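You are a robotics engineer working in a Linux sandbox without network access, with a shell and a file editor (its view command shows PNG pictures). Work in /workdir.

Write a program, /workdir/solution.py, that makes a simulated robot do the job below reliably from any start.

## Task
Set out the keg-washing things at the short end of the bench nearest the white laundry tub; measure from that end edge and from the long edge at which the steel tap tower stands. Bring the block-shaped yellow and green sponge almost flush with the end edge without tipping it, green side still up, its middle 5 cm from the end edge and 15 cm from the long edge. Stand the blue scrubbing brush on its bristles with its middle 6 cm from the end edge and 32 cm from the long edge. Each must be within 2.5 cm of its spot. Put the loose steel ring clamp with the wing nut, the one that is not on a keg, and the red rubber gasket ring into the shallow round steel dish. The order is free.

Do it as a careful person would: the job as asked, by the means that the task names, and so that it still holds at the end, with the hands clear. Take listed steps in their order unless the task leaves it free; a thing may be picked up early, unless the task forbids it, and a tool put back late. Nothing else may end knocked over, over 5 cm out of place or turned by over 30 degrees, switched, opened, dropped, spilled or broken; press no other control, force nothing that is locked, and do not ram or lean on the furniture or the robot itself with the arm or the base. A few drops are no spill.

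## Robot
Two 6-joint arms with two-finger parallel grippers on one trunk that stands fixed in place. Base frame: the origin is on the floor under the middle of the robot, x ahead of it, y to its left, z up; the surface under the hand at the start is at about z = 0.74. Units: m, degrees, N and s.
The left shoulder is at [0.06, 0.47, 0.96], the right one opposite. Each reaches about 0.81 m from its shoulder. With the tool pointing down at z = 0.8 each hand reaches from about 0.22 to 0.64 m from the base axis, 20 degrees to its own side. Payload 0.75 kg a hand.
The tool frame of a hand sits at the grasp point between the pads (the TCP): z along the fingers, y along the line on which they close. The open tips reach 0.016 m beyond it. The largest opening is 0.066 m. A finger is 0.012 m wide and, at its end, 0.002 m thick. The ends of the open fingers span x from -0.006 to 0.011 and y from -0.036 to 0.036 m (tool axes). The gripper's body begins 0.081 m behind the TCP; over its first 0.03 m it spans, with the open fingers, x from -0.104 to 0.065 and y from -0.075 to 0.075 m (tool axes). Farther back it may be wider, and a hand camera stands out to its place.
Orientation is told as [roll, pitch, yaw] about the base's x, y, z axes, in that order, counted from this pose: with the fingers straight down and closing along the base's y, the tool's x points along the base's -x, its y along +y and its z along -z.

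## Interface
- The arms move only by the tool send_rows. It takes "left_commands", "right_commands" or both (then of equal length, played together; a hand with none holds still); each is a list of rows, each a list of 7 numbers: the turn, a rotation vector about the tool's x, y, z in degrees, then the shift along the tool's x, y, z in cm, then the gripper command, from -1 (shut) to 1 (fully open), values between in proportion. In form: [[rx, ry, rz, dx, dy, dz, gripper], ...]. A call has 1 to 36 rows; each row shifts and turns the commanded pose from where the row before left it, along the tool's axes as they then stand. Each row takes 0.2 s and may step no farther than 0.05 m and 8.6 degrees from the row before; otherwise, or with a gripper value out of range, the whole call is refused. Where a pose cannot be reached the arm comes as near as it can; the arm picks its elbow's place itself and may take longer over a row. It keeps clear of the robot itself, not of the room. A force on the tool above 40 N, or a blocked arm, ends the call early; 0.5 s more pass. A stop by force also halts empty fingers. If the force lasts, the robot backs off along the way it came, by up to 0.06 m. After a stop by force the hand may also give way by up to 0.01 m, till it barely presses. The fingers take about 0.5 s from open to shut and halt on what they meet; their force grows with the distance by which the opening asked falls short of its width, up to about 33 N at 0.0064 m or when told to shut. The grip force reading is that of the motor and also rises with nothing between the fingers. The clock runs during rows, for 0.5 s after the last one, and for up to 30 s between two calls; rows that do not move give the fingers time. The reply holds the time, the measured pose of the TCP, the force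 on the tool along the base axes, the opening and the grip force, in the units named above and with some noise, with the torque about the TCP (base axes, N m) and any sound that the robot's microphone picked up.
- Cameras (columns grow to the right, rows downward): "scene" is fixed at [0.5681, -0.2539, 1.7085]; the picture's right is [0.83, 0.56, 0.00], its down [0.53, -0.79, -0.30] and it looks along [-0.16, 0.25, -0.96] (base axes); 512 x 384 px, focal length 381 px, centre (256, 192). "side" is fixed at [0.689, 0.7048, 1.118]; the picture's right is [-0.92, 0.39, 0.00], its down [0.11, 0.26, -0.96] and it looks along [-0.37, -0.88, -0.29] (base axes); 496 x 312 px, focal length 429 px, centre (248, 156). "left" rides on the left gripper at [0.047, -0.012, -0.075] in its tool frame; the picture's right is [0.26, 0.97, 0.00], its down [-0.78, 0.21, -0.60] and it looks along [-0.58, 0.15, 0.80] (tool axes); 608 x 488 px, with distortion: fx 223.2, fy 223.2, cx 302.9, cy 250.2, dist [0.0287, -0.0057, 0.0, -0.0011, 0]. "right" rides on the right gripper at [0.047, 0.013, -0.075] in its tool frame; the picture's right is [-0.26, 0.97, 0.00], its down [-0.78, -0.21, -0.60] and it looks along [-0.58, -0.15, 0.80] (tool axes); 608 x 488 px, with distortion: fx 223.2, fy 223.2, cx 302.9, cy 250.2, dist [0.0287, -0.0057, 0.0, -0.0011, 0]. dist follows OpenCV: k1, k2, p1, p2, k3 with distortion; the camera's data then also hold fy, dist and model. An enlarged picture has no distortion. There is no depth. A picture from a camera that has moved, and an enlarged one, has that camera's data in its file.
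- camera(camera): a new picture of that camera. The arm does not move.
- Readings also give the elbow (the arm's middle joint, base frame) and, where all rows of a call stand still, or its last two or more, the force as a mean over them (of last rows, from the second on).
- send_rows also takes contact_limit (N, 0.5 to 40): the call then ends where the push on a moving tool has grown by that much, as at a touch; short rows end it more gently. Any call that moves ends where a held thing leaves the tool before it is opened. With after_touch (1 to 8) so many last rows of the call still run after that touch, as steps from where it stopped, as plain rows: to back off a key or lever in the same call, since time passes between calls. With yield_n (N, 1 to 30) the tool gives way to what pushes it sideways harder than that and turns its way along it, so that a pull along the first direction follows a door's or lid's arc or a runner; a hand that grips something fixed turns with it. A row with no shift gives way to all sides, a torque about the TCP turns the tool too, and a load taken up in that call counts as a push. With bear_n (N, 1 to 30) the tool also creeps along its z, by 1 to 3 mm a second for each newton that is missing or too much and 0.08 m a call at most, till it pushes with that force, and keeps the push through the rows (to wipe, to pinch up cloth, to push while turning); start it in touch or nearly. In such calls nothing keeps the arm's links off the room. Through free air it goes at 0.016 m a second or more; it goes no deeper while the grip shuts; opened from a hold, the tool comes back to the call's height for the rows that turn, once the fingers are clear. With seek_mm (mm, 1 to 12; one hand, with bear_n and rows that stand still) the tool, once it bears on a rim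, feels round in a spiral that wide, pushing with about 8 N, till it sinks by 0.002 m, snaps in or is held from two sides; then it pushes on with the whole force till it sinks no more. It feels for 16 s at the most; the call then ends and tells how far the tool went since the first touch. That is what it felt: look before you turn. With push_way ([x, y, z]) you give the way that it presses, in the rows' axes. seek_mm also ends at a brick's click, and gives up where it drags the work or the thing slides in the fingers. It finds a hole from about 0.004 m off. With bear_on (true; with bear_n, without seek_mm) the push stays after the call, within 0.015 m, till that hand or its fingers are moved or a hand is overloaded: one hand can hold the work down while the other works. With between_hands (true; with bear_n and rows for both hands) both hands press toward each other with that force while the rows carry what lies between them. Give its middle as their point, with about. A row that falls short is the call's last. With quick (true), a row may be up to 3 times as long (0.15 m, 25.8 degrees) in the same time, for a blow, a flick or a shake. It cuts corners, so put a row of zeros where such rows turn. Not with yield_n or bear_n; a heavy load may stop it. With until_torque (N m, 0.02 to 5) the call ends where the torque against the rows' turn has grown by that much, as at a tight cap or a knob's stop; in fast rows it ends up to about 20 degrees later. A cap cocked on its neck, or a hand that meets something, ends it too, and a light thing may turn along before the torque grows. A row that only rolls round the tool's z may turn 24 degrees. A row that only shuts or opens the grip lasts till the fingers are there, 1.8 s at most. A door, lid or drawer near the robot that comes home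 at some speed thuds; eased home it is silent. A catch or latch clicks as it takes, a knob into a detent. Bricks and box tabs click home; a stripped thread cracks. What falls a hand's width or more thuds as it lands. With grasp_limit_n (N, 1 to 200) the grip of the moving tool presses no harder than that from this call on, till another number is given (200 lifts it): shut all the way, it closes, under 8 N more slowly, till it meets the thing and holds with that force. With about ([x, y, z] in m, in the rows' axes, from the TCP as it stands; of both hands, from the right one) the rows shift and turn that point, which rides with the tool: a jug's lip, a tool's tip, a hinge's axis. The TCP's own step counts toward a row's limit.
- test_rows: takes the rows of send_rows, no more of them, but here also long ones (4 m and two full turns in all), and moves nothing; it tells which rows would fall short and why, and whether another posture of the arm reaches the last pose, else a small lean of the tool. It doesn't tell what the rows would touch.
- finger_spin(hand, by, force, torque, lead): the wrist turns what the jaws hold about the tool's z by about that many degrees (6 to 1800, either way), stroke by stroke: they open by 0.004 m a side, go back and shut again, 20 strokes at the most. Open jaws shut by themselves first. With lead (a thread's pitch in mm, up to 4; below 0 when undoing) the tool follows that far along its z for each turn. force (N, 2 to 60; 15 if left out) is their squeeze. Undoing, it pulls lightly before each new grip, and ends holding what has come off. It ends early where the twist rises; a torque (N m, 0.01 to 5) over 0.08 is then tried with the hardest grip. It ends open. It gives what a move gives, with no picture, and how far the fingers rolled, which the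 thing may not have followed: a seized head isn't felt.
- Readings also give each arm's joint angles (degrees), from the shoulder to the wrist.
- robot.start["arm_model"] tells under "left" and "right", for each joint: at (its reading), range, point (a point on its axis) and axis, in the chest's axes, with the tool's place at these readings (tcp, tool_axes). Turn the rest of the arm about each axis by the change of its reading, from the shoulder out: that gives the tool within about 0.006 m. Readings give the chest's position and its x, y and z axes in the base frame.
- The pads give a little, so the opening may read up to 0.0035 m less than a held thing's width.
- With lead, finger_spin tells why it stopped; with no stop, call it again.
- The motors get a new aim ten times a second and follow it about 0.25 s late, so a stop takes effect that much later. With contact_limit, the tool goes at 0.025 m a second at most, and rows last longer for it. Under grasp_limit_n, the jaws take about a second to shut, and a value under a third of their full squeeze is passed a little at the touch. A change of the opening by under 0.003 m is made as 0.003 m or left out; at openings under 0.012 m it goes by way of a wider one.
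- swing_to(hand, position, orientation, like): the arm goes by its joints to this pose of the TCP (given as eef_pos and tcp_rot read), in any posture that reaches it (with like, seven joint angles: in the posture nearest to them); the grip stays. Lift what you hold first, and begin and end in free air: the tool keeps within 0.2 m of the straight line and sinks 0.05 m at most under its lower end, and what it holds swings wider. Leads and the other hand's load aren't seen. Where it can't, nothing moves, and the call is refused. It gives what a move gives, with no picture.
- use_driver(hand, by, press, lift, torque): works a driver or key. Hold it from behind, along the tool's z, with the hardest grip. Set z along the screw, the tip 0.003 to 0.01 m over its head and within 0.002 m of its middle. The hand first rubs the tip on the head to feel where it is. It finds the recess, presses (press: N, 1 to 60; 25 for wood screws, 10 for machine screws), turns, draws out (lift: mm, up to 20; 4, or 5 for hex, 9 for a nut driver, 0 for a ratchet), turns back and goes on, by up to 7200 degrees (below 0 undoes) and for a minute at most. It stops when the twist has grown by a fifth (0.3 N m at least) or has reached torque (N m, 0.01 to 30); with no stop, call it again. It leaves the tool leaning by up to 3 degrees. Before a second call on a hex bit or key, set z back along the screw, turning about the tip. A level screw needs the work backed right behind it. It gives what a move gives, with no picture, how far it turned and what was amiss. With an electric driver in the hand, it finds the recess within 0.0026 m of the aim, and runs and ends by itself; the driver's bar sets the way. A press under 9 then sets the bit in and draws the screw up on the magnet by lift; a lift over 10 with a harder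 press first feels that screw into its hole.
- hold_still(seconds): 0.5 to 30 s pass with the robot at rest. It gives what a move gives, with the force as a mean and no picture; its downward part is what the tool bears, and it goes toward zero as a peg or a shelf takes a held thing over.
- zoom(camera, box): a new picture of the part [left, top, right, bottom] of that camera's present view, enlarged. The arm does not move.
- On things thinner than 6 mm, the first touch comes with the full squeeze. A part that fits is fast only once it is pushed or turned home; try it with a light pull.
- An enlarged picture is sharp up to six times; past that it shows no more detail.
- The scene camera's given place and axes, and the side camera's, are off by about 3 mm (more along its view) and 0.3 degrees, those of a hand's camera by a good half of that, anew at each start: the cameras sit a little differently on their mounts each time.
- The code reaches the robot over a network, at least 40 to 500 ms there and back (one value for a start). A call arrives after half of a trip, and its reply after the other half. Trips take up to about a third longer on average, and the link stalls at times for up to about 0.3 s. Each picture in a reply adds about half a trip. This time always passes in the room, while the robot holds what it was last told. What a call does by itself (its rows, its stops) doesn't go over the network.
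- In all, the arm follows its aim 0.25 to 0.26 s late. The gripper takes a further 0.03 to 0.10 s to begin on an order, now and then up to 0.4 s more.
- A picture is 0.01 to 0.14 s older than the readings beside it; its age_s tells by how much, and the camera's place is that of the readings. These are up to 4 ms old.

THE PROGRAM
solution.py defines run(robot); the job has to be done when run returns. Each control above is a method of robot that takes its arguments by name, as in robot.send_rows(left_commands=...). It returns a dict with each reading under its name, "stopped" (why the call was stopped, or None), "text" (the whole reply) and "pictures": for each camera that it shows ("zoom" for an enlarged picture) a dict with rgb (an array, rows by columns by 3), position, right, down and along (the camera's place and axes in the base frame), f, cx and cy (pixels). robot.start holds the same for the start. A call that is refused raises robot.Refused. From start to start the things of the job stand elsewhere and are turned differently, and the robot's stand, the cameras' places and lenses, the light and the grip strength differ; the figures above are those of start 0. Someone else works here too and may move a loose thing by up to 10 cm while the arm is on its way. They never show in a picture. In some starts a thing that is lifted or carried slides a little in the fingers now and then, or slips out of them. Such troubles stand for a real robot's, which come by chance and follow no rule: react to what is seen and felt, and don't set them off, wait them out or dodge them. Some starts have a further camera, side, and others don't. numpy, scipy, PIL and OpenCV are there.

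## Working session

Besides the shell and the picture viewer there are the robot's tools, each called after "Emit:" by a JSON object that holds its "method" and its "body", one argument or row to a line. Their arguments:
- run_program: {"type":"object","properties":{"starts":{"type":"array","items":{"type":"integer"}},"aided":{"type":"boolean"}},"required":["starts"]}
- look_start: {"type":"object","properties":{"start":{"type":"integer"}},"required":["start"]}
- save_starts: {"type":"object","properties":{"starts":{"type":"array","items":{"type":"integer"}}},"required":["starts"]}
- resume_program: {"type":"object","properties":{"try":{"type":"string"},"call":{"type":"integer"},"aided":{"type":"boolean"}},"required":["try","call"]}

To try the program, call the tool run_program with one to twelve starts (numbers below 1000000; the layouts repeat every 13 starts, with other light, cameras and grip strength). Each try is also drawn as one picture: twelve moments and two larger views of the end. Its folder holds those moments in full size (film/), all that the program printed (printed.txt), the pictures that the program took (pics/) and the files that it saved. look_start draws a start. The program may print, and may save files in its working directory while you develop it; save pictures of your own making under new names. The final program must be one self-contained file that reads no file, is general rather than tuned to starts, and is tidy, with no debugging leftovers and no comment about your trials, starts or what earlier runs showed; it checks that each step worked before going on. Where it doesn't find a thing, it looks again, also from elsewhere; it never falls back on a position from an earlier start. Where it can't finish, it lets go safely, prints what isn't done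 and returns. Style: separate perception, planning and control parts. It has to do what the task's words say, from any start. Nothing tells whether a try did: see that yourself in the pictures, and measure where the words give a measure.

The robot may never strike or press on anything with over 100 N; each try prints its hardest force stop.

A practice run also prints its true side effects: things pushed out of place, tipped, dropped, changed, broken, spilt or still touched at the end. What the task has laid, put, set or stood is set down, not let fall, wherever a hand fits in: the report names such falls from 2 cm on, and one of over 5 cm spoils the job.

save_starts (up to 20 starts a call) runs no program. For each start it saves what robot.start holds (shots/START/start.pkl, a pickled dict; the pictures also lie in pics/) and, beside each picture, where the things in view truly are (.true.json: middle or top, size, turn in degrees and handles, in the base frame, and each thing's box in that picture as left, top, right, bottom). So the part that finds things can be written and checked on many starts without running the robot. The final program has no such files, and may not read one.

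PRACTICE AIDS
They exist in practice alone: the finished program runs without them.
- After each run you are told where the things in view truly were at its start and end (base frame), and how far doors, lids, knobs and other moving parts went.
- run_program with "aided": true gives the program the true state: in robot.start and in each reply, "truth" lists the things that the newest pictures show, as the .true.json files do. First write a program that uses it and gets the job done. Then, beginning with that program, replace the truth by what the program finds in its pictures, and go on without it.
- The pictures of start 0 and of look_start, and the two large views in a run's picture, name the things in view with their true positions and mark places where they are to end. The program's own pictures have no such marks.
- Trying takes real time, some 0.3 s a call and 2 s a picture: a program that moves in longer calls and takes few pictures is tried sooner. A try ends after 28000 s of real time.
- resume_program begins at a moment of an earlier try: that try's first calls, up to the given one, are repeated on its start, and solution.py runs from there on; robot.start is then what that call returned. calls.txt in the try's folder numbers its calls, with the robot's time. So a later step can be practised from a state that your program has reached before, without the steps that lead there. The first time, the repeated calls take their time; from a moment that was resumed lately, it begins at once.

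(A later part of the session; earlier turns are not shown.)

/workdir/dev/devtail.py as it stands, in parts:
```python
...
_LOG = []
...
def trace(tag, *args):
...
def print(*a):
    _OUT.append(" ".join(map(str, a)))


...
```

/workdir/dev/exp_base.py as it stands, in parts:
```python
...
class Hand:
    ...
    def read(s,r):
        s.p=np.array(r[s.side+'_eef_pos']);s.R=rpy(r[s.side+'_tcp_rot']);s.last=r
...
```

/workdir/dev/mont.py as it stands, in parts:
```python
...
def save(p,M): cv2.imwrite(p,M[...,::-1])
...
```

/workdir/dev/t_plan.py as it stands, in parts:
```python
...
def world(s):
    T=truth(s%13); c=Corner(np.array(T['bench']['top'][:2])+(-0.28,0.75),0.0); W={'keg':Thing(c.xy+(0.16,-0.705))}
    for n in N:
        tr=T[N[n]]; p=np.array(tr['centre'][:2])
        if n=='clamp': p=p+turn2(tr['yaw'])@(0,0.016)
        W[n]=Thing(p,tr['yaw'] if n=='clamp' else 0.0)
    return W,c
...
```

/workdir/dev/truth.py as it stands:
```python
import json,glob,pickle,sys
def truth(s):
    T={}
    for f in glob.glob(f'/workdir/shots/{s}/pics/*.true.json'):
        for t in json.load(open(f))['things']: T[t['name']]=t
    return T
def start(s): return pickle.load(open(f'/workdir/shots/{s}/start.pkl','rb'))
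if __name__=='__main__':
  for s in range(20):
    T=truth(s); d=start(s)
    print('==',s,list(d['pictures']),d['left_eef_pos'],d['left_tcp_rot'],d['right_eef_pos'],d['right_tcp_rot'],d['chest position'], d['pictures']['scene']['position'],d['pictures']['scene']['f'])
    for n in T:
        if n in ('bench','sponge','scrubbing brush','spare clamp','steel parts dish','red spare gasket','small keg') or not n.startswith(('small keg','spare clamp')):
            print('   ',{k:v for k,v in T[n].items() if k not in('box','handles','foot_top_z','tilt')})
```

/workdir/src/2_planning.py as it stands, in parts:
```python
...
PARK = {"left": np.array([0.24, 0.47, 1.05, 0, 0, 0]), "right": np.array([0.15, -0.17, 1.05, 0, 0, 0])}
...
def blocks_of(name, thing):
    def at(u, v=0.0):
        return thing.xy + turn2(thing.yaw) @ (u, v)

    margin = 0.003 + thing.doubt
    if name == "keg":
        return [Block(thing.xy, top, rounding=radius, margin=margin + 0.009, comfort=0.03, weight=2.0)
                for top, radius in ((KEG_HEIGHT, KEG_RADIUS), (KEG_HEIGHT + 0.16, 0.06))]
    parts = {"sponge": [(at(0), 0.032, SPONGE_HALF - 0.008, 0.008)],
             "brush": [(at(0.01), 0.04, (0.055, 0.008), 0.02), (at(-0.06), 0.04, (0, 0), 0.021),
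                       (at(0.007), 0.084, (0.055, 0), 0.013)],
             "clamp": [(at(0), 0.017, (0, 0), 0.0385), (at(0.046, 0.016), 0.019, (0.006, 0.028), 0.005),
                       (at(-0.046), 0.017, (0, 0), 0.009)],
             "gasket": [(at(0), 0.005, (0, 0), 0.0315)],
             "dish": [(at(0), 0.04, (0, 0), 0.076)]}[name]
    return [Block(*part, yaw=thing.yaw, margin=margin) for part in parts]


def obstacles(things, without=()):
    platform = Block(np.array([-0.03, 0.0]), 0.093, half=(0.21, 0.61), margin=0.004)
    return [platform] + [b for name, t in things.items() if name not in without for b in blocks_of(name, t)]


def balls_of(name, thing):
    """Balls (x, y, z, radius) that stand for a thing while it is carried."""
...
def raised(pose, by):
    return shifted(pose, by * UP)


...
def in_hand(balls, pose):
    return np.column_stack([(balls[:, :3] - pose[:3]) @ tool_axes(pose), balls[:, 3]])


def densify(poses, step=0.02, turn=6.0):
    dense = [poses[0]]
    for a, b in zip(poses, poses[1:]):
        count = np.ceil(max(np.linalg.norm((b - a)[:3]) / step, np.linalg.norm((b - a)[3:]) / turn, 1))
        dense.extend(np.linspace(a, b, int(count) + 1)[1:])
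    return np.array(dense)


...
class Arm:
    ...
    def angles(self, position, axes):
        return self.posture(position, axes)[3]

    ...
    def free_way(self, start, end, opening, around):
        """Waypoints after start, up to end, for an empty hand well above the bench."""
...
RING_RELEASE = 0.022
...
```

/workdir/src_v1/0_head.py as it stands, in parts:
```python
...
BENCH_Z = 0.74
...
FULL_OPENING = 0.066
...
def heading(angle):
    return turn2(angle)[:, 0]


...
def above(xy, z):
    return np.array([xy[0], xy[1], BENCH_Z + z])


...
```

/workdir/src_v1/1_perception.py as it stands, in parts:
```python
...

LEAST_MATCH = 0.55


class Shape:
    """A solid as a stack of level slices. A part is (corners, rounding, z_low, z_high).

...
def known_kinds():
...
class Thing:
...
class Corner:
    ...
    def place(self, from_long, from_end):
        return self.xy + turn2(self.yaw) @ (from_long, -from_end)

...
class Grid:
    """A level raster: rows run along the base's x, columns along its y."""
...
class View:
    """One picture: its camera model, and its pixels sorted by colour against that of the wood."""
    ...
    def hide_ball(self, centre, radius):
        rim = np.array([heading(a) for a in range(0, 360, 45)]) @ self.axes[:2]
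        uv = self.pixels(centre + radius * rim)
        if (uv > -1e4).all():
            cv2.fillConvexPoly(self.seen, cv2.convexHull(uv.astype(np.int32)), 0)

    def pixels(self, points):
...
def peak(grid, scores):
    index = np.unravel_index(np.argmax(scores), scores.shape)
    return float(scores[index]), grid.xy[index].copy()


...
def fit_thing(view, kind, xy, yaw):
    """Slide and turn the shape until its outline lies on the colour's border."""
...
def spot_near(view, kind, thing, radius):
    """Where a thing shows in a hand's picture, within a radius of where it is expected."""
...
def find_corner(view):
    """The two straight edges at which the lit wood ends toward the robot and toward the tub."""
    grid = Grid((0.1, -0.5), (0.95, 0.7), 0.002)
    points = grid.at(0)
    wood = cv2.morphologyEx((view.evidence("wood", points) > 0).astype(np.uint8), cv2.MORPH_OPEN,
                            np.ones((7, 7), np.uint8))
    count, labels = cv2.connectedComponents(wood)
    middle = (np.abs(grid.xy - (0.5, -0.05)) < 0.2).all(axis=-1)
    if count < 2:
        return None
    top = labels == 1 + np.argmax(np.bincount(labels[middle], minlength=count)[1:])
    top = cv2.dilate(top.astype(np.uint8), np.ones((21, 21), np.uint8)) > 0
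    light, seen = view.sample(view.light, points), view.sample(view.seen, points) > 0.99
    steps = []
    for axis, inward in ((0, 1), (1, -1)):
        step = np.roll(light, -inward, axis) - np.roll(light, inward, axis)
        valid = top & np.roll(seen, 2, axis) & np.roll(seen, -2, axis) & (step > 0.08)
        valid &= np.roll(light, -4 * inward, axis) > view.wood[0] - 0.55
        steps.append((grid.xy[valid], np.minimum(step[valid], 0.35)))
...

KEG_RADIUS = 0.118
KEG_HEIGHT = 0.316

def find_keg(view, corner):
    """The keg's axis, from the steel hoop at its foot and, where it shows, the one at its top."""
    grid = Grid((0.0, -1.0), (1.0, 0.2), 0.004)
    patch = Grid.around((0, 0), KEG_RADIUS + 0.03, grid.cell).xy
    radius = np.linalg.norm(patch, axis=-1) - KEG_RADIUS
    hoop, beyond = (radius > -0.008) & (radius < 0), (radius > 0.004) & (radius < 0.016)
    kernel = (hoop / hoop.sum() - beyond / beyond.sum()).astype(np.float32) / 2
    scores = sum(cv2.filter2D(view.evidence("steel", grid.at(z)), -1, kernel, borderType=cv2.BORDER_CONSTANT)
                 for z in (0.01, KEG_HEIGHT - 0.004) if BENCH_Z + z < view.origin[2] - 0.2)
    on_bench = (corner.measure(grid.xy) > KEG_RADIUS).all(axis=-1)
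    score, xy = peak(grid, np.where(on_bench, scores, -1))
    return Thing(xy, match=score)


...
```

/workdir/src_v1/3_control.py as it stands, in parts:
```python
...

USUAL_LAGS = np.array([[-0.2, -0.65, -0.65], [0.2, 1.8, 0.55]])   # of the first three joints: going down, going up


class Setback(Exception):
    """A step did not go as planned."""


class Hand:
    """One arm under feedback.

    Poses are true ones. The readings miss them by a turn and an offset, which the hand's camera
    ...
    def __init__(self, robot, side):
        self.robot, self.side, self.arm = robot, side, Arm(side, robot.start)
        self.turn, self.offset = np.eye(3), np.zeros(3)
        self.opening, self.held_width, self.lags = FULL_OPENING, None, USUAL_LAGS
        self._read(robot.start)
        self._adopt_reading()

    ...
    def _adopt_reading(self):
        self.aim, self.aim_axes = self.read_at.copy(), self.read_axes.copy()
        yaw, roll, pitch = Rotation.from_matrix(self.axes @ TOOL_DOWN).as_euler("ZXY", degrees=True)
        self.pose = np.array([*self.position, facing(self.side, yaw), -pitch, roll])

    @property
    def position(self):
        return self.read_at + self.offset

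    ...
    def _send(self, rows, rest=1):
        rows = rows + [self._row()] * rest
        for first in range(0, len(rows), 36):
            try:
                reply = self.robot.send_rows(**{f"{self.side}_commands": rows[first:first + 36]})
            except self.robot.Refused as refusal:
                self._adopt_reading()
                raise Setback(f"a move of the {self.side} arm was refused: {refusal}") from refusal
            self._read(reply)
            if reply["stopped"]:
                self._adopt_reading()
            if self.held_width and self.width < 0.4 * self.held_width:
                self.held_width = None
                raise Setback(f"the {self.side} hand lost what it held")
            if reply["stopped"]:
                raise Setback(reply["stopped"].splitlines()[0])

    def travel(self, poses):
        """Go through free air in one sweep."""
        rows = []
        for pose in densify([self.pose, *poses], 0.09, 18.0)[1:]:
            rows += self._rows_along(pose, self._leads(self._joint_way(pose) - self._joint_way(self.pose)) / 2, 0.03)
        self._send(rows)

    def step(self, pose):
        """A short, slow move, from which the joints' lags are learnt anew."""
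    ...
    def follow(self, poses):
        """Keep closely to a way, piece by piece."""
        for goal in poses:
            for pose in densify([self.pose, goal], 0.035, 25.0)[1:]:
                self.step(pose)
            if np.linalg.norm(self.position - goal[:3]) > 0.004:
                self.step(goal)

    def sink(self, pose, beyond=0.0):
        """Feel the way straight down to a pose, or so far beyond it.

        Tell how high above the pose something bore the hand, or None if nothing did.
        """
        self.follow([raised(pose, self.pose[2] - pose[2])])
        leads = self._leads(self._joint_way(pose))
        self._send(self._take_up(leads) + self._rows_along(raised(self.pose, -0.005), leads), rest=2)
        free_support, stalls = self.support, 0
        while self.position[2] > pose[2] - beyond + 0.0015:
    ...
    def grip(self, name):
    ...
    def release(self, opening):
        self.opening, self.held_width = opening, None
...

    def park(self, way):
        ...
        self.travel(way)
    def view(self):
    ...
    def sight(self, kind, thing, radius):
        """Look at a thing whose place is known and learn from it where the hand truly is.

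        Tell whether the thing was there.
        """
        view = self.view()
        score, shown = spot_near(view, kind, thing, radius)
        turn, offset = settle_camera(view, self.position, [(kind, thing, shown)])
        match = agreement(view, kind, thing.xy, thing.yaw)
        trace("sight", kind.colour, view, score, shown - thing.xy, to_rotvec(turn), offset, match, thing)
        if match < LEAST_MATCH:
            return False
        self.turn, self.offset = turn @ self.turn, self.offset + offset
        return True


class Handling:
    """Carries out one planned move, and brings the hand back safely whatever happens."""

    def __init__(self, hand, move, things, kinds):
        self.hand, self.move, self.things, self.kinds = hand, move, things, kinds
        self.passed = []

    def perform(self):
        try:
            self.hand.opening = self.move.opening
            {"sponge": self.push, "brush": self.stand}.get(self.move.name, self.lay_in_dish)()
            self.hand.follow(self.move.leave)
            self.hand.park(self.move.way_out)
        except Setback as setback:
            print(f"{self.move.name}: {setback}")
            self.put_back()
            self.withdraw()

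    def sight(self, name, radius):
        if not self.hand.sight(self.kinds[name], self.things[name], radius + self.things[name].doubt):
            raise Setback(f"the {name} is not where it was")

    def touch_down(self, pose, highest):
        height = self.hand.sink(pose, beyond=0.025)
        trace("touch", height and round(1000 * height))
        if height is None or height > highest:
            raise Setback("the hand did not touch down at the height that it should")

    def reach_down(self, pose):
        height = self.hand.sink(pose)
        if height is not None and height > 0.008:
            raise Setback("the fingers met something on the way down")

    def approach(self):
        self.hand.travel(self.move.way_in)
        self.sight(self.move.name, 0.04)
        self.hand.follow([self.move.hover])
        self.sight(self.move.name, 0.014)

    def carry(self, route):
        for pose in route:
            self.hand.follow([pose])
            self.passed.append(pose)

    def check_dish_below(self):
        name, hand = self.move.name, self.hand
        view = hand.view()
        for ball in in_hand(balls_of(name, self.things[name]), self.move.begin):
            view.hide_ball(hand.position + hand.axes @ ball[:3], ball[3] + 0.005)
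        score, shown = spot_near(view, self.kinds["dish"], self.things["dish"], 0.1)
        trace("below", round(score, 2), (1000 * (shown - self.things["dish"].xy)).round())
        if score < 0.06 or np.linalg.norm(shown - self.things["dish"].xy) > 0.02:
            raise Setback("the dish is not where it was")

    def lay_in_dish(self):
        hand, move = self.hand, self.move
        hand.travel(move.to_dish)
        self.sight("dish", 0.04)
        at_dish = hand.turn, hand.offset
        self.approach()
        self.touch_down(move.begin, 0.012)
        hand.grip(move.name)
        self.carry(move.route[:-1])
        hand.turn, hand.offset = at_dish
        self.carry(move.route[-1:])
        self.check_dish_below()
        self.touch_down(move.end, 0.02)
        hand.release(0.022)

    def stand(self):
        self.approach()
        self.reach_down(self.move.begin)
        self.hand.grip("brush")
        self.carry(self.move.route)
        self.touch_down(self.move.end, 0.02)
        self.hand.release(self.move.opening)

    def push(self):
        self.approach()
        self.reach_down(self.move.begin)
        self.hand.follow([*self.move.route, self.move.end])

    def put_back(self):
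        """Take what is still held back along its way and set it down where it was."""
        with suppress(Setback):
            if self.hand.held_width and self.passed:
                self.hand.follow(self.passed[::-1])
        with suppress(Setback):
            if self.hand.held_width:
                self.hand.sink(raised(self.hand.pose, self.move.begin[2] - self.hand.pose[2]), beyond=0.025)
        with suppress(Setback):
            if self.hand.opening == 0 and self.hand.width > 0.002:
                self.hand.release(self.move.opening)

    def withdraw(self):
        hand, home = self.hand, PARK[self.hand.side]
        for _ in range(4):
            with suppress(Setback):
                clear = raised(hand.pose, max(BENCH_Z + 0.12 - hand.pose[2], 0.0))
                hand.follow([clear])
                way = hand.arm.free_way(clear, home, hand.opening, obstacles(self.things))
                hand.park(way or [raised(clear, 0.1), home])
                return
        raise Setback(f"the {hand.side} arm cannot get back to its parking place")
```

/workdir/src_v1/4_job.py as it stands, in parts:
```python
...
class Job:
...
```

```bash
cd /workdir; cat dev/t_scene.py | head -40; cat > dev/t_keg.py <<'E'
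import sys; sys.path.insert(0,'/workdir/dev')
from t_plan import *
for s in range(40):
    W,c=world(s); S=start(s); out=f'{s:2d}'
    wood=None
    for cam in ('scene','side','right','left'):
        if cam not in S['pictures']: out+=' '*26; continue
        v=View(S['pictures'][cam]); k=find_keg(v,c); cc=find_corner(v)
        out+=f" {cam[:2]} k{k.match:.2f}/{1000*np.linalg.norm(k.xy-W['keg'].xy):3.0f} c"+('  -    ' if cc is None else f"{1000*np.linalg.norm(cc.xy-c.xy):3.0f}/{cc.yaw:+4.1f}")+' |'
    print(out)
E
python dev/t_keg.py
```

```text
import sys,time,glob; sys.path.insert(0,'/workdir/dev')
from truth import *
exec(open('/workdir/src/0_head.py').read()+open('/workdir/src/1_perception.py').read())
t=time.time(); K=known_kinds(); print(time.time()-t)
N={'sponge':'sponge','brush':'scrubbing brush','clamp':'spare clamp','gasket':'red spare gasket','dish':'steel parts dish'}
for s in range(40):
    T=truth(s); T0=truth(s%13); t=time.time()
    v=View(start(s)['pictures']['scene']); c=find_corner(v)
    tc=np.array(T0['bench']['top'][:2])+(-0.28,0.75)
    e=c.xy-tc; k=find_keg(v,c)
    out=f"{s:2d} c{(1000*e).round().astype(int)} {c.yaw:5.2f} keg{(1000*(k.xy-tc-(0.16,-0.705)-e)).round().astype(int)} {k.match:.2f}"
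    g=Grid((0.2,-0.55),(0.85,0.5),0.002); al=(c.measure(g.xy)>-0.01).all(-1)&(np.linalg.norm(g.xy-k.xy,axis=-1)>0.14)
    for n,kind in K.items():
        th=find_thing(v,kind,g,al); tr=T.get(N[n],T0.get(N[n])); p=np.array(tr['centre'][:2])
        if n=='clamp': p=p+turn2(tr['yaw'])@(0,0.016)
        dy=wrap(th.yaw-tr.get('yaw',0)-(180 if n=='brush' else 0)) if kind.period else 0
        out+=f" |{n[:2]} {(1000*(th.xy-p-e)).round().astype(int)} {dy:.0f} {th.match:.2f}"
    print(out,f'{time.time()-t:.1f}s')
 0 sc k0.66/  8 c  6/+0.0 | si k0.38/  6 c  4/+0.0 | ri k0.38/ 44 c242/-3.5 | le k0.24/462 c 25/+0.5 |
 1 sc k0.62/  7 c  1/+0.2 | si k0.46/  8 c  3/-0.2 | ri k0.26/384 c267/+0.5 | le k0.26/351 c158/-0.5 |
 2 sc k0.50/  8 c 11/+0.0 | si k0.37/ 10 c  6/-0.2 | ri k0.32/439 c305/-1.5 | le k0.24/406 c  4/+1.0 |
 3 sc k0.56/  6 c  4/+0.5 | si k0.30/ 94 c  8/+0.0 | ri k0.39/231 c389/+19.5 | le k0.20/215 c 12/-1.0 |
 4 sc k0.74/ 13 c 11/+0.0 | si k0.41/ 10 c 10/+0.0 | ri k0.30/ 24 c276/-1.8 | le k0.19/670 c176/-2.5 |
 5 sc k0.56/ 12 c  8/+0.0 | si k0.43/  4 c  8/+0.0 | ri k0.32/  7 c272/+0.5 | le k0.23/443 c 28/+1.5 |
 6 sc k0.66/  8 c  5/+0.0 | si k0.29/  7 c  8/-0.2 | ri k0.33/ 21 c 19/-1.0 | le k0.25/744 c 14/-1.8 |
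 7 sc k0.52/  7 c  3/+0.0 | si k0.48/ 16 c  2/-0.5 | ri k0.28/ 11 c287/+1.8 | le k0.22/389 c 14/+2.8 |
 8 sc k0.68/  2 c  4/+0.0 | si k0.36/ 13 c  1/+0.0 | ri k0.29/424 c424/+20.0 | le k0.17/641 c164/+2.5 |
 9 sc k0.54/ 11 c 12/+0.0 | si k0.42/ 11 c  7/-0.5 | ri k0.57/ 22 c251/+1.2 | le k0.19/551 c 16/-4.5 |
10 sc k0.69/ 10 c  4/+0.2 | si k0.40/  8 c  7/+0.0 | ri k0.26/404 c440/+20.0 | le k0.23/485 c 24/+0.0 |
11 sc k0.60/  2 c  2/+0.0 | si k0.38/  4 c  5/+0.0 | ri k0.35/ 23 c179/+1.0 | le k0.22/407 c 32/+2.8 |
12 sc k0.68/  4 c  4/+0.0 | si k0.27/ 10 c 12/+0.0 | ri k0.29/ 10 c268/+0.5 | le k0.22/373 c 26/+0.0 |
13 sc k0.68/ 10 c  4/+0.0 | si k0.48/ 10 c  7/+0.0 | ri k0.29/685 c247/-3.2 | le k0.20/540 c 22/+0.0 |
14 sc k0.39/ 12 c 11/+0.0 | si k0.48/  4 c  4/+0.0 | ri k0.27/402 c265/+0.5 | le k0.24/762 c 23/-0.2 |
15 sc k0.36/  4 c  3/+0.0 | si k0.39/  6 c  7/+0.0 | ri k0.29/550 c 41/-2.2 | le k0.19/724 c  4/+1.2 |
16 sc k0.52/ 10 c  4/+0.0 | si k0.27/  6 c 10/+0.0 | ri k0.41/ 27 c100/-0.2 | le k0.20/225 c 11/-1.2 |
17 sc k0.66/  8 c 13/+0.0 | si k0.41/  7 c  4/-0.2 | ri k0.26/ 30 c285/-1.5 | le k0.20/310 c 20/-0.5 |
18 sc k0.53/  8 c  7/+0.0 | si k0.38/  6 c  4/+0.0 | ri k0.33/445 c267/+0.5 | le k0.21/499 c 23/+1.8 |
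19 sc k0.58/ 13 c  4/+0.0 | si k0.33/ 22 c  7/+0.0 | ri k0.38/ 21 c263/-1.0 | le k0.24/632 c 18/-2.5 |
20 sc k0.43/ 10 c  6/+0.0 | si k0.44/ 12 c  7/+0.0 | ri k0.32/609 c259/+2.2 | le k0.20/468 c 13/+2.5 |
21 sc k0.68/  2 c  1/+0.0 | si k0.39/  4 c  1/+0.0 | ri k0.29/431 c454/+19.8 | le k0.18/436 c  4/+2.8 |
22 sc k0.59/  7 c  2/+0.0 | si k0.50/  4 c  6/+0.0 | ri k0.45/ 28 c420/+1.2 | le k0.21/382 c 20/-4.2 |
23 sc k0.64/ 10 c 10/+0.0 | si k0.31/  6 c  3/-0.2 | ri k0.32/ 28 c334/+19.2 | le k0.23/656 c163/-1.0 |
24 sc k0.58/  4 c  1/+0.0 | si k0.28/322 c 14/+0.0 | ri k0.30/ 27 c250/+1.0 | le k0.24/498 c170/+3.0 |
25 sc k0.64/  4 c  4/+0.0 | si k0.32/  6 c  8/+0.0 | ri k0.25/642 c268/+0.5 | le k0.19/512 c 24/+0.5 |
26 sc k0.56/  6 c 10/+0.0 | si k0.37/  3 c  8/+0.0 | ri k0.31/ 42 c244/-4.0 | le k0.25/433 c 28/+0.5 |
27 sc k0.53/ 13 c 14/+0.0 | si k0.29/  4 c165/+0.0 | ri k0.32/  4 c352/+19.2 | le k0.22/768 c 21/+0.5 |
28 sc k0.59/  4 c  2/+0.2 | si k0.21/407 c  3/+0.0 | ri k0.26/ 18 c 42/-2.2 | le k0.19/399 c165/+1.0 |
29 sc k0.54/ 12 c  7/+0.0 | si k0.21/282 c 13/+0.0 | ri k0.43/231 c387/+19.5 | le k0.19/778 c170/-1.5 |
30 sc k0.73/ 12 c 12/+0.0 | si k0.40/  2 c  6/+0.0 | ri k0.27/ 19 c274/-1.8 | le k0.21/543 c 21/-1.0 |
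31 sc k0.52/  7 c  4/+0.5 | si k0.43/ 13 c  5/+0.0 | ri k0.25/452 c151/-0.5 | le k0.20/530 c 27/+0.8 |
32 sc k0.78/  7 c  3/-0.5 | si k0.40/  7 c  4/+0.0 | ri k0.28/299 c265/-0.8 | le k0.30/235 c 16/-1.8 |
33 sc k0.61/  8 c  9/+0.2 | si k0.42/  4 c  4/+0.0 | ri k0.30/ 15 c 16/+2.2 | le k0.23/ 33 c 17/+2.8 |
34 sc k0.62/ 13 c  7/+0.0 | si k0.24/  4 c149/+0.5 | ri k0.37/  7 c252/-0.5 | le k0.20/515 c  7/+3.0 |
35 sc k0.52/  7 c  3/+0.0 | si k0.54/ 11 c165/-0.8 | ri k0.50/ 28 c254/+1.0 | le k0.27/399 c 20/-4.2 |
36 sc k0.42/ 21 c  5/+0.0 | si k0.40/  3 c  1/+0.0 | ri k0.39/ 14 c270/+4.5 | le k0.26/393 c171/-0.5 |
37 sc k0.49/  4 c  1/+0.5 | si k0.37/ 13 c  6/-0.2 | ri k0.37/ 23 c478/+20.0 | le k0.25/317 c 33/+3.0 |
38 sc k0.22/335 c  4/+0.0 | si k0.38/  4 c  2/+0.0 | ri k0.35/ 11 c264/+0.0 | le k0.23/513 c170/+0.0 |
39 sc k0.64/ 12 c  4/+0.0 | si k0.42/  6 c  9/+0.0 | ri k0.31/680 c242/-3.5 | le k0.21/502 c 25/+0.5 |
```

```bash
cd /workdir; cat > dev/t_keg2.py <<'E'
import sys; sys.path.insert(0,'/workdir/dev')
from t_plan import *
from PIL import Image
K=known_kinds(); tiles=[]
for s in range(40):
    W,c=world(s); S=start(s)
    v=View(S['pictures']['scene']); cc=find_corner(v); k=find_keg(v,cc)
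    d=fit_thing(v,K['dish'],W['dish'].xy,0); e=d.xy-W['dish'].xy
    print(s,f"{k.match:.2f}",(1000*(k.xy-W['keg'].xy-e/2)).round().astype(int),end=' | ')
    if s in (4,14,15,19,20,27,36,38):
        im=v.rgb.copy()
        im=cv2.resize(im,None,fx=2,fy=2,interpolation=cv2.INTER_CUBIC)
        for xy,col in((k.xy,(255,0,0)),(W['keg'].xy+e,(0,255,0))):
            for z in(0.01,0.312):
                for u in v.pixels(np.array([above(xy+KEG_RADIUS*heading(a),z) for a in range(0,360,10)])): cv2.circle(im,tuple((2*u+0.5).round().astype(int).tolist()),1,col,-1)
        u=2*v.pixels(above(W['keg'].xy,0.2))
        tiles.append(np.array(Image.fromarray(im).crop((u[0]-200,u[1]-200,u[0]+200,u[1]+200))))
Image.fromarray(np.vstack([np.hstack(tiles[:4]),np.hstack(tiles[4:])])).save('/tmp/a.png')
E
python dev/t_keg2.py
```

```text
0 0.66 [ 3 -6] | 1 0.62 [ 6 -5] | 2 0.50 [-1 -7] | 3 0.56 [0 1] | 4 0.74 [ 6 -7] | 5 0.56 [-1 -9] | 6 0.66 [ 1 -7] | 7 0.52 [-5 -5] | 8 0.68 [ 0 -2] | 9 0.54 [ 1 -8] | 10 0.69 [ -1 -10] | 11 0.60 [ 3 -2] | 12 0.68 [-2 -5] | 13 0.68 [-2 -9] | 14 0.39 [-1 -9] | 15 0.36 [-1 -6] | 16 0.52 [  2 -10] | 17 0.66 [-3 -5] | 18 0.53 [ 0 -8] | 19 0.58 [ 7 11] | 20 0.43 [-6 -7] | 21 0.68 [-1 -2] | 22 0.59 [-2 -5] | 23 0.64 [ 3 -8] | 24 0.58 [-2 -5] | 25 0.64 [-2 -5] | 26 0.56 [ 4 -4] | 27 0.53 [ 8 -8] | 28 0.59 [ 2 -6] | 29 0.54 [-13  -4] | 30 0.73 [-1 -9] | 31 0.52 [ 5 -5] | 32 0.78 [-5 -4] | 33 0.61 [ 3 -7] | 34 0.62 [ -4 -10] | 35 0.52 [-3 -7] | 36 0.42 [-17   8] | 37 0.49 [-1  2] | 38 0.22 [ 84 324] | 39 0.64 [ 5 -9] | 
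```

View /tmp/a.png

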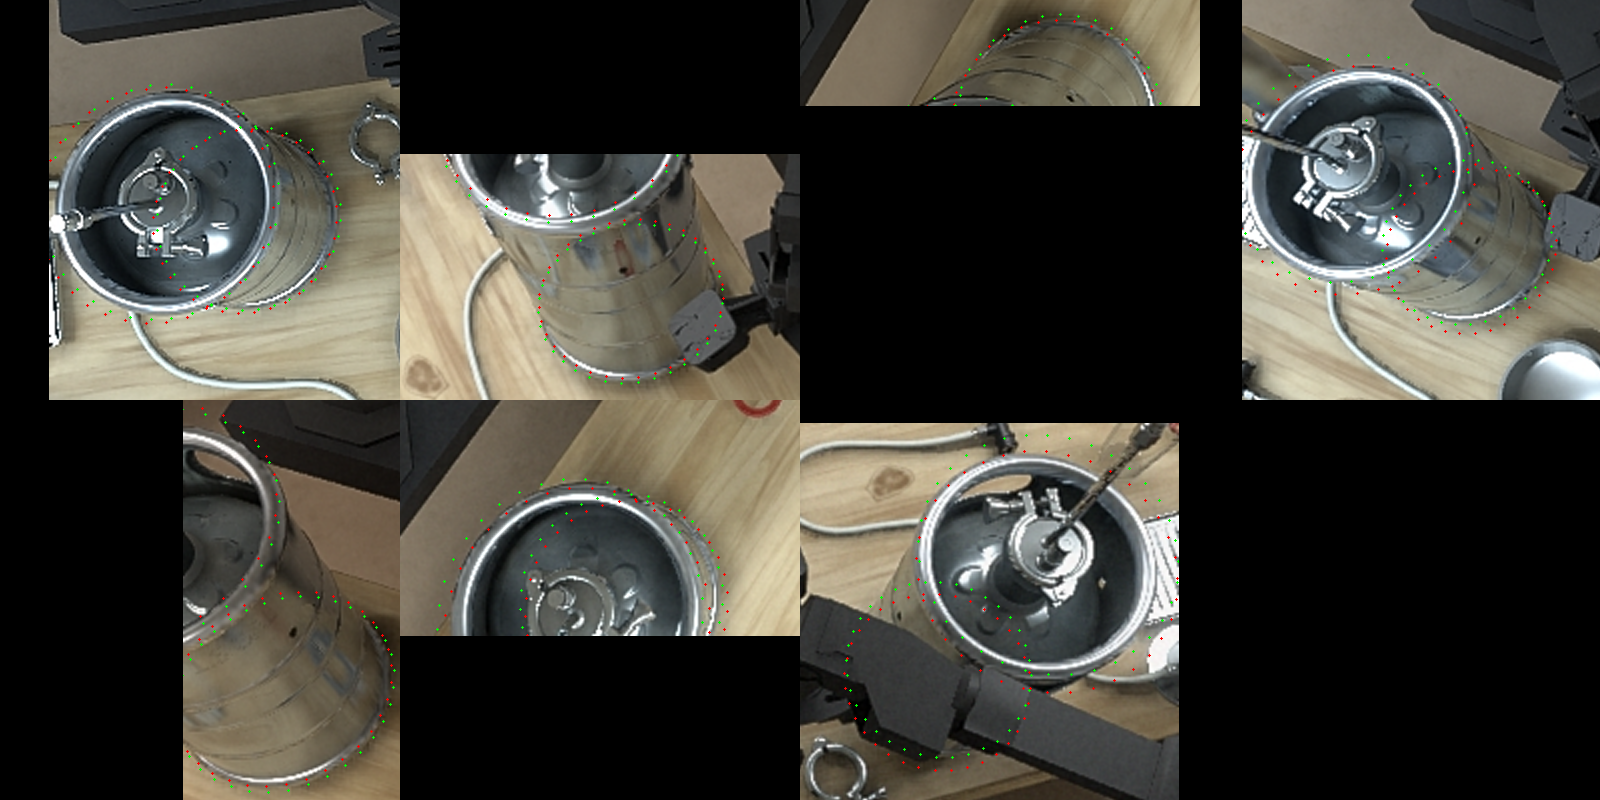

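```bash
cd /workdir; python - <<'E'
p='src/1_perception.py'; s=open(p).read()
s=s.replace("KEG_RADIUS = 0.118\n","KEG_RADIUS = 0.111\n")
s=s.replace("grid = Grid((0.0, -1.0), (1.0, 0.2), 0.004)","grid = Grid((0.0, -1.0), (1.0, 0.2), 0.003)")
s=s.replace("""    score, xy = peak(grid, np.where(on_bench, scores, -1))
    return Thing(xy, match=score)""","""    match, xy = peak(grid, np.where(on_bench, scores, -1))
    return Thing(xy, match=match)""")
open(p,'w').write(s)
p='src/2_planning.py'; s=open(p).read()
s=s.replace("margin=margin + 0.009, comfort","margin=margin + 0.016, comfort")
open(p,'w').write(s)
E
python dev/t_keg2.py; echo; python dev/t_keg.py | cut -c1-70 | awk '{printf "%s   ", $0; if (NR%2==0) print ""}'
```

```text
0 0.84 [5 1] | 1 0.87 [5 1] | 2 0.66 [5 3] | 3 0.70 [ 6 11] | 4 1.22 [7 3] | 5 0.63 [ 0 -1] | 6 1.17 [4 6] | 7 0.68 [0 4] | 8 0.97 [1 8] | 9 0.72 [6 0] | 10 0.98 [6 3] | 11 0.75 [3 6] | 12 0.88 [2 4] | 13 0.91 [ 2 -1] | 14 0.45 [ 8 -1] | 15 0.39 [0 3] | 16 0.73 [2 1] | 17 1.26 [ 7 -1] | 18 0.68 [3 2] | 19 0.94 [0 7] | 20 0.50 [-1  0] | 21 0.95 [3 5] | 22 0.68 [2 5] | 23 0.83 [3 5] | 24 0.71 [2 4] | 25 1.23 [5 4] | 26 0.72 [6 5] | 27 0.72 [ 1 -3] | 28 0.77 [ 5 15] | 29 0.71 [-7  6] | 30 0.97 [0 2] | 31 0.62 [7 4] | 32 1.32 [3 5] | 33 0.66 [3 3] | 34 0.75 [1 3] | 35 0.55 [1 3] | 36 0.68 [-9 16] | 37 0.60 [6 6] | 38 0.28 [180 302] | 39 0.79 [ 4 -1] | 
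 0 sc k0.84/  8 c  6/+0.0 | si k0.51/ 14 c  4/+0.0 | ri k0.41/ 51 c242    1 sc k0.87/  5 c  1/+0.2 | si k0.55/  5 c  3/-0.2 | ri k0.28/396 c267   
 2 sc k0.66/  8 c 11/+0.0 | si k0.50/  3 c  6/-0.2 | ri k0.35/418 c305    3 sc k0.70/ 18 c  4/+0.5 | si k0.39/  5 c  8/+0.0 | ri k0.47/241 c389   
 4 sc k1.22/ 11 c 11/+0.0 | si k0.56/ 18 c 10/+0.0 | ri k0.40/ 25 c276    5 sc k0.63/  4 c  8/+0.0 | si k0.55/ 11 c  8/+0.0 | ri k0.31/ 11 c272   
 6 sc k1.17/  7 c  5/+0.0 | si k0.28/  8 c  8/-0.2 | ri k0.38/ 13 c 19    7 sc k0.68/  5 c  3/+0.0 | si k0.59/  6 c  2/-0.5 | ri k0.37/ 12 c287   
 8 sc k0.97/ 10 c  4/+0.0 | si k0.44/  5 c  1/+0.0 | ri k0.29/397 c424    9 sc k0.72/  9 c 12/+0.0 | si k0.56/  3 c  7/-0.5 | ri k0.48/ 16 c251   
10 sc k0.98/  6 c  4/+0.2 | si k0.52/ 16 c  7/+0.0 | ri k0.28/511 c440   11 sc k0.75/  8 c  2/+0.0 | si k0.46/  9 c  5/+0.0 | ri k0.38/334 c179   
12 sc k0.88/  5 c  4/+0.0 | si k0.27/  8 c 12/+0.0 | ri k0.31/ 15 c268   13 sc k0.91/  3 c  4/+0.0 | si k0.54/  5 c  7/+0.0 | ri k0.28/101 c247   
14 sc k0.45/ 12 c 11/+0.0 | si k0.59/  2 c  4/+0.0 | ri k0.28/ 11 c265   15 sc k0.39/  5 c  3/+0.0 | si k0.48/  8 c  7/+0.0 | ri k0.27/426 c 41   
16 sc k0.73/  2 c  4/+0.0 | si k0.37/ 13 c 10/+0.0 | ri k0.43/281 c100   17 sc k1.26/  9 c 13/+0.0 | si k0.57/  2 c  4/-0.2 | ri k0.31/ 23 c285   
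18 sc k0.68/  5 c  7/+0.0 | si k0.51/ 12 c  4/+0.0 | ri k0.33/ 11 c267   19 sc k0.94/  8 c  4/+0.0 | si k0.42/  7 c  7/+0.0 | ri k0.43/ 13 c263   
20 sc k0.50/  1 c  6/+0.0 | si k0.52/  6 c  7/+0.0 | ri k0.33/440 c259   21 sc k0.95/  7 c  1/+0.0 | si k0.44/  7 c  1/+0.0 | ri k0.30/ 51 c454   
22 sc k0.68/  4 c  2/+0.0 | si k0.69/  9 c  6/+0.0 | ri k0.42/ 19 c420   23 sc k0.83/  4 c 10/+0.0 | si k0.35/  9 c  3/-0.2 | ri k0.36/ 27 c334   
24 sc k0.71/  5 c  1/+0.0 | si k0.26/379 c 14/+0.0 | ri k0.37/340 c250   25 sc k1.23/  7 c  4/+0.0 | si k0.34/ 11 c  8/+0.0 | ri k0.27/431 c268   
26 sc k0.72/ 11 c 10/+0.0 | si k0.36/  6 c  8/+0.0 | ri k0.34/ 50 c244   27 sc k0.72/  7 c 14/+0.0 | si k0.29/  8 c165/+0.0 | ri k0.33/  7 c352   
28 sc k0.77/ 18 c  2/+0.2 | si k0.22/  9 c  3/+0.0 | ri k0.35/ 26 c 42   29 sc k0.71/  6 c  7/+0.0 | si k0.23/ 12 c 13/+0.0 | ri k0.43/239 c387   
30 sc k0.97/  1 c 12/+0.0 | si k0.54/ 14 c  6/+0.0 | ri k0.30/ 23 c274   31 sc k0.62/  9 c  4/+0.5 | si k0.53/ 11 c  5/+0.0 | ri k0.27/462 c151   
32 sc k1.32/  5 c  3/-0.5 | si k0.50/  3 c  4/+0.0 | ri k0.34/290 c265   33 sc k0.66/  3 c  9/+0.2 | si k0.52/  5 c  4/+0.0 | ri k0.30/ 14 c 16   
34 sc k0.75/  1 c  7/+0.0 | si k0.26/  8 c149/+0.5 | ri k0.44/ 18 c252   35 sc k0.55/  4 c  3/+0.0 | si k0.69/  6 c165/-0.8 | ri k0.50/ 22 c254   
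36 sc k0.68/ 21 c  5/+0.0 | si k0.55/  6 c  1/+0.0 | ri k0.42/ 21 c270   37 sc k0.60/  9 c  1/+0.5 | si k0.53/  4 c  6/-0.2 | ri k0.40/341 c478   
38 sc k0.28/353 c  4/+0.0 | si k0.42/  7 c  2/+0.0 | ri k0.31/ 19 c264   39 sc k0.79/  5 c  4/+0.0 | si k0.55/ 16 c  9/+0.0 | ri k0.27/364 c242   
```

```bash
cd /workdir; sed -i 's/if s in (4,14,15,19,20,27,36,38)/if s in (3,28,29,36,8,6,14,31)/' dev/t_keg2.py; python dev/t_keg2.py >/dev/null
```

```text
(no output)
```

View /tmp/a.png

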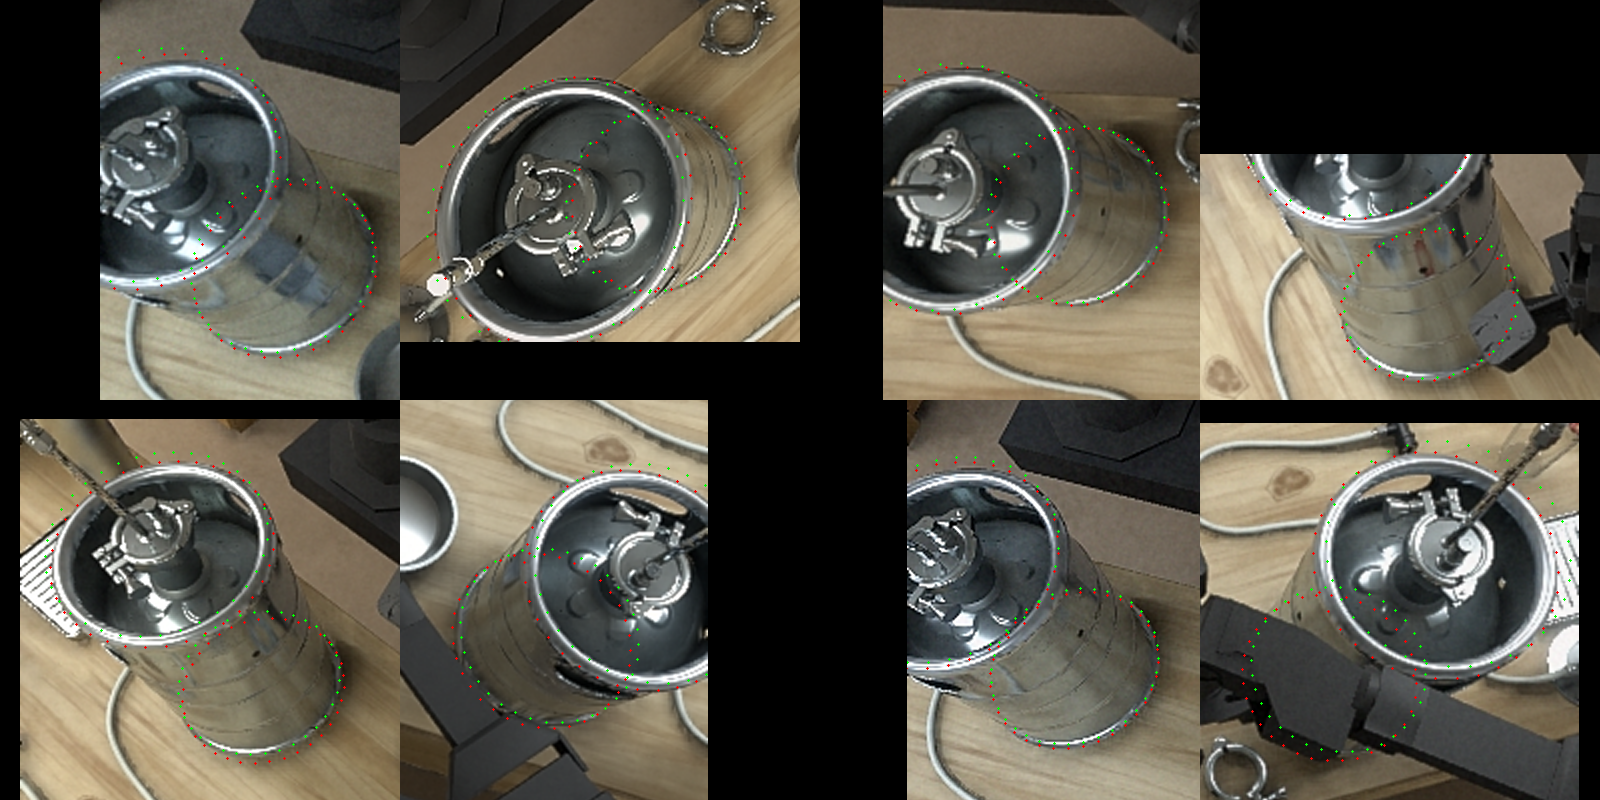

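```bash
cd /workdir; cat > dev/t_keg3.py <<'E'
import sys; sys.path.insert(0,'/workdir/dev')
import t_plan
from t_plan import *
K=known_kinds(); D=[]
for s in range(40):
    if s==38: continue
    W,c=world(s); S=start(s)
    v=View(S['pictures']['scene']); d=fit_thing(v,K['dish'],W['dish'].xy,0); D.append((v,c,W['keg'].xy+(d.xy-W['dish'].xy)))
for R in (0.109,0.112):
  for H in (0.284,0.292,0.3,0.308):
    t_plan.KEG_RADIUS=R; t_plan.KEG_HEIGHT=H
    r=[(find_keg(v,c),t) for v,c,t in D]; e=1000*np.array([k.xy-t for k,t in r])
    print(R,H,'mean',e.mean(0).round(1),'sd',e.std(0).round(1),'max',np.abs(e).max(0).round(),'match',np.mean([k.match for k,_ in r]).round(2),min(k.match for k,_ in r).__round__(2))
E
python dev/t_keg3.py
```

```text
0.109 0.284 mean [1.1 3. ] sd [2.5 1.7] max [7. 7.] match 0.76 0.43
0.109 0.292 mean [1.1 3.4] sd [2.6 1.8] max [7. 9.] match 0.8 0.44
0.109 0.3 mean [1.3 4. ] sd [2.6 1.9] max [7. 9.] match 0.84 0.43
0.109 0.308 mean [2. 5.] sd [2.7 2. ] max [ 7. 12.] match 0.84 0.4
0.112 0.284 mean [-0.1 -0.5] sd [2.1 1.7] max [5. 6.] match 0.85 0.44
0.112 0.292 mean [0.3 0.3] sd [2.2 1.7] max [5. 4.] match 0.89 0.44
0.112 0.3 mean [1.  1.4] sd [2.  1.8] max [5. 6.] match 0.9 0.42
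0.112 0.308 mean [1.7 2.6] sd [2.5 1.8] max [7. 9.] match 0.86 0.4
```

```bash
cd /workdir; cat dev/build.py; python - <<'E'
p='src/1_perception.py'; s=open(p).read()
s=s.replace("KEG_RADIUS = 0.111\nKEG_HEIGHT = 0.316\n\n\n","")
s=s.replace("LEAST_MATCH = 0.55\n","LEAST_MATCH = 0.55\nLEAST_KEG_MATCH = 0.36\nKEG_RADIUS = 0.112\nKEG_HEIGHT = 0.3\n")
s=s.replace("for z in (0.01, KEG_HEIGHT - 0.004)","for z in (0.01, KEG_HEIGHT - 0.01)")
s=s.replace("""    count, labels = cv2.connectedComponents(wood)""","""    patches, labels = cv2.connectedComponents(wood)""").replace("if count < 2:","if patches < 2:").replace("minlength=count)","minlength=patches)")
open(p,'w').write(s)
p='src/2_planning.py'; s=open(p).read()
s=s.replace("margin=margin + 0.016, comfort","margin=margin + 0.014, comfort").replace("(KEG_HEIGHT + 0.16, 0.06)","(KEG_HEIGHT + 0.17, 0.055)")
s=s.replace("""        count = np.ceil(max(np.linalg.norm((b - a)[:3]) / step, np.linalg.norm((b - a)[3:]) / turn, 1))
        dense.extend(np.linspace(a, b, int(count) + 1)[1:])""","""        parts = np.ceil(max(np.linalg.norm((b - a)[:3]) / step, np.linalg.norm((b - a)[3:]) / turn, 1))
        dense.extend(np.linspace(a, b, int(parts) + 1)[1:])""")
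open(p,'w').write(s)
E
cat > dev/exp_look.py <<'E'
def run_exp(robot):
    job = Job(robot)
    for side, hand in job.hands.items():
        hand.park([PARK[side]])
    robot.camera(camera="scene")
    if "side" in robot.start["pictures"]:
        robot.camera(camera="side")
    looks = {"left": [(0.26, 0.22, 1.02, 0, 15, 0), (0.4, 0.1, 1.02, -20, 25, 0)],
             "right": [(0.22, -0.14, 1.1, 0, 15, 0), (0.22, -0.16, 1.12, -30, 20, 0), (0.26, -0.1, 1.02, -20, 20, 0)]}
    for side, hand in job.hands.items():
        for pose in looks[side]:
            hand.travel([np.array(pose, float)])
            _LOG.append(("view", side, pose, hand.view().__dict__))
        hand.park([PARK[side]])
E
```

```text
import sys,re
mode=sys.argv[1]
parts=['0_head','1_perception','2_planning','3_control']
src=[open(f'/workdir/src/{p}.py').read().strip('\n') for p in parts]
if mode=='exp': src.append(open(sys.argv[2]).read().strip('\n'))
else: src.append(open('/workdir/src/4_job.py').read().strip('\n'))
text='\n\n\n'.join(src)+'\n'
if mode=='final':
    text=''.join(l for l in text.splitlines(True) if not l.lstrip().startswith('trace('))
else: text+=open('/workdir/dev/devtail.py').read()
open('/workdir/solution.py','w').write(text)
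compile(text,'solution.py','exec'); print(len(text.splitlines()),'lines')
```

```bash
cd /workdir; python - <<'E'
p='src/3_control.py'; s=open(p).read()

s=s.replace('''USUAL_LAGS = np.array([[-0.2, -0.65, -0.65], [0.2, 1.8, 0.55]])   # of the first three joints: going down, going up
''','''USUAL_LAGS = np.array([[-0.2, -0.65, -0.65], [0.2, 1.8, 0.55]])   # of joints 1 to 3: going down, going up
STRETCHED_ELBOW = 132.0   # from this angle on, the joints' friction alone can read as a force stop
''')
s=s.replace('''class Setback(Exception):
    """A step did not go as planned."""
''','''class Setback(Exception):
    """A step did not go as planned."""


class Stopped(Setback):
    """The robot ended a move early."""
''')
s=s.replace('''        self.aim, self.aim_axes = self.read_at.copy(), self.read_axes.copy()
        yaw, roll, pitch''','''        self.aim, self.aim_axes = self.read_at.copy(), self.read_axes.copy()
        self.correct(self.turn, self.offset)

    def correct(self, turn, offset):
        """Take the true pose to be off the readings by this much from now on."""
        self.turn, self.offset = turn, offset
        yaw, roll, pitch''')
s=s.replace('''                raise Setback(reply["stopped"].splitlines()[0])
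''','''                raise Stopped(reply["stopped"].splitlines()[0])
''')
s=s.replace('''        """Keep closely to a way, piece by piece."""
        for goal in poses:
            for pose in densify([self.pose, goal], 0.035, 25.0)[1:]:
                self.step(pose)
            if np.linalg.norm(self.position - goal[:3]) > 0.004:
                self.step(goal)
''','''        """Keep closely to a way, piece by piece."""
        for goal in poses:
            for pose in densify([self.pose, goal], 0.035, 25.0)[1:]:
                self._step_past_friction(pose)
            if np.linalg.norm(self.position - goal[:3]) > 0.005:
                self._step_past_friction(goal)

    def _step_past_friction(self, pose):
        """A stretched arm that is stopped in the air tries once more."""
        try:
            self.step(pose)
        except Stopped:
            if self.arm.angles(self.read_at, self.read_axes)[2] < STRETCHED_ELBOW or pose[2] < BENCH_Z + 0.04:
                raise
            self.step(pose)
''')
s=s.replace('''        self.turn, self.offset = np.eye(3), np.zeros(3)
        self.travel(way)
''','''        self.correct(np.eye(3), np.zeros(3))
        self.travel(way)
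''')
s=s.replace('''        self.turn, self.offset = turn @ self.turn, self.offset + offset
        return True''','''        self.correct(turn @ self.turn, self.offset + offset)
        return True''')
a=s.index("class Handling:")
s=s[:a]+'''class Handling:
    """Carries out one planned move, and brings the hand back safely whatever happens."""

    def __init__(self, hand, move, things, kinds):
        self.hand, self.move, self.things, self.kinds = hand, move, things, kinds
        self.passed = []
        self.succeeded = False

    def perform(self):
        try:
            self.hand.opening = self.move.opening
            {"sponge": self.push, "brush": self.stand}.get(self.move.name, self.lay_in_dish)()
            self.succeeded = True
            self.hand.follow(self.move.leave)
            self.hand.park(self.move.way_out)
        except Setback as setback:
            print(f"{self.move.name}: {setback}")
            self.put_back()
            withdraw(self.hand, self.things)
        return self.succeeded

    def sight(self, name, radius):
        if not self.hand.sight(self.kinds[name], self.things[name], radius + self.things[name].doubt):
            raise Setback(f"the {name} is not where it was")

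    def touch_down(self, pose, highest):
        height = self.hand.sink(pose, beyond=0.025)
        trace("touch", height and round(1000 * height))
        if height is None or height > highest:
            raise Setback("the hand did not touch down at the height that it should")

    def reach_down(self, pose, highest, beyond=0.0):
        height = self.hand.sink(pose, beyond)
        trace("reach", height and round(1000 * height))
        if height is not None and height > highest:
            raise Setback("the hand met something on the way down")

    def approach(self):
        self.hand.travel(self.move.way_in)
        self.sight(self.move.name, 0.04)
        self.hand.follow([self.move.hover])
        self.sight(self.move.name, 0.014)

    def carry(self, route):
        for pose in route:
            self.hand.follow([pose])
            self.passed.append(pose)

    def check_dish_below(self):
        name, hand, dish = self.move.name, self.hand, self.things["dish"]
        view = hand.view()
        for ball in in_hand(balls_of(name, self.things[name]), self.move.begin):
            view.hide_ball(hand.position + hand.axes @ ball[:3], ball[3] + 0.005)
        score, shown = spot_near(view, self.kinds["dish"], dish, 0.1)
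        trace("below", round(score, 2), (1000 * (shown - dish.xy)).round())
        if score < 0.06 or np.linalg.norm(shown - dish.xy) > 0.02:
            raise Setback("the dish is not where it was")

    def lay_in_dish(self):
        """The dish is sighted first, while the hand is empty and the view free."""
        hand, move = self.hand, self.move
        hand.travel(move.to_dish)
        self.sight("dish", 0.04)
        at_dish = hand.turn, hand.offset
        self.approach()
        self.touch_down(move.begin, 0.012)
        hand.grip(move.name)
        self.carry(move.route[:1])
        hand.correct(*at_dish)
        self.carry(move.route[1:])
        self.check_dish_below()
        self.reach_down(move.end, 0.018, beyond=0.003)
        hand.release(max(RING_RELEASE, hand.width + 0.009))

    def stand(self):
        self.approach()
        self.reach_down(self.move.begin, 0.008)
        self.hand.grip("brush")
        self.carry(self.move.route)
        self.touch_down(self.move.end, 0.02)
        self.hand.release(self.move.opening)

    def push(self):
        self.approach()
        self.reach_down(self.move.begin, 0.008)
        self.hand.follow([*self.move.route, self.move.end])

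    def put_back(self):
        """Take what is still held back along its way and set it down where it was."""
        hand = self.hand
        with suppress(Setback):
            if hand.held_width:
                hand.follow(self.passed[::-1])
        with suppress(Setback):
            if hand.held_width:
                hand.sink(raised(hand.pose, self.move.begin[2] - hand.pose[2]), beyond=0.025)
        with suppress(Setback):
            if hand.opening == 0 and hand.width > 0.002:
                hand.release(min(hand.width + 0.016, FULL_OPENING))


def withdraw(hand, things):
    """Lift an empty hand clear and take it back to its parking place."""
    home = PARK[hand.side]
    for _ in range(4):
        with suppress(Setback):
            clear = raised(hand.pose, max(BENCH_Z + 0.12 - hand.pose[2], 0.0))
            hand.follow([clear])
            way = hand.arm.free_way(clear, home, hand.opening, obstacles(things))
            hand.park(way or [raised(clear, 0.1), home])
            return
    raise Setback(f"the {hand.side} arm cannot get back to its parking place")
'''
open(p,'w').write(s)
E
cat > dev/exp_look.py <<'E'
def run(robot):
    hands = {side: Hand(robot, side) for side in PARK}
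    for side, hand in hands.items():
        hand.park([PARK[side]])
    robot.camera(camera="scene")
    if "side" in robot.start["pictures"]:
        robot.camera(camera="side")
    looks = {"left": [(0.26, 0.22, 1.02, 0, 15, 0), (0.4, 0.1, 1.02, -20, 25, 0)],
             "right": [(0.22, -0.14, 1.1, 0, 15, 0), (0.22, -0.14, 1.12, -30, 20, 0), (0.27, -0.08, 1.02, -20, 20, 0)]}
    for side, hand in hands.items():
        for pose in looks[side]:
            hand.travel([np.array(pose, float)])
            _LOG.append(("view", side, pose, hand.view().__dict__))
        hand.park([PARK[side]])
E
python dev/build.py exp dev/exp_look.py
```

```text
1395 lines
```

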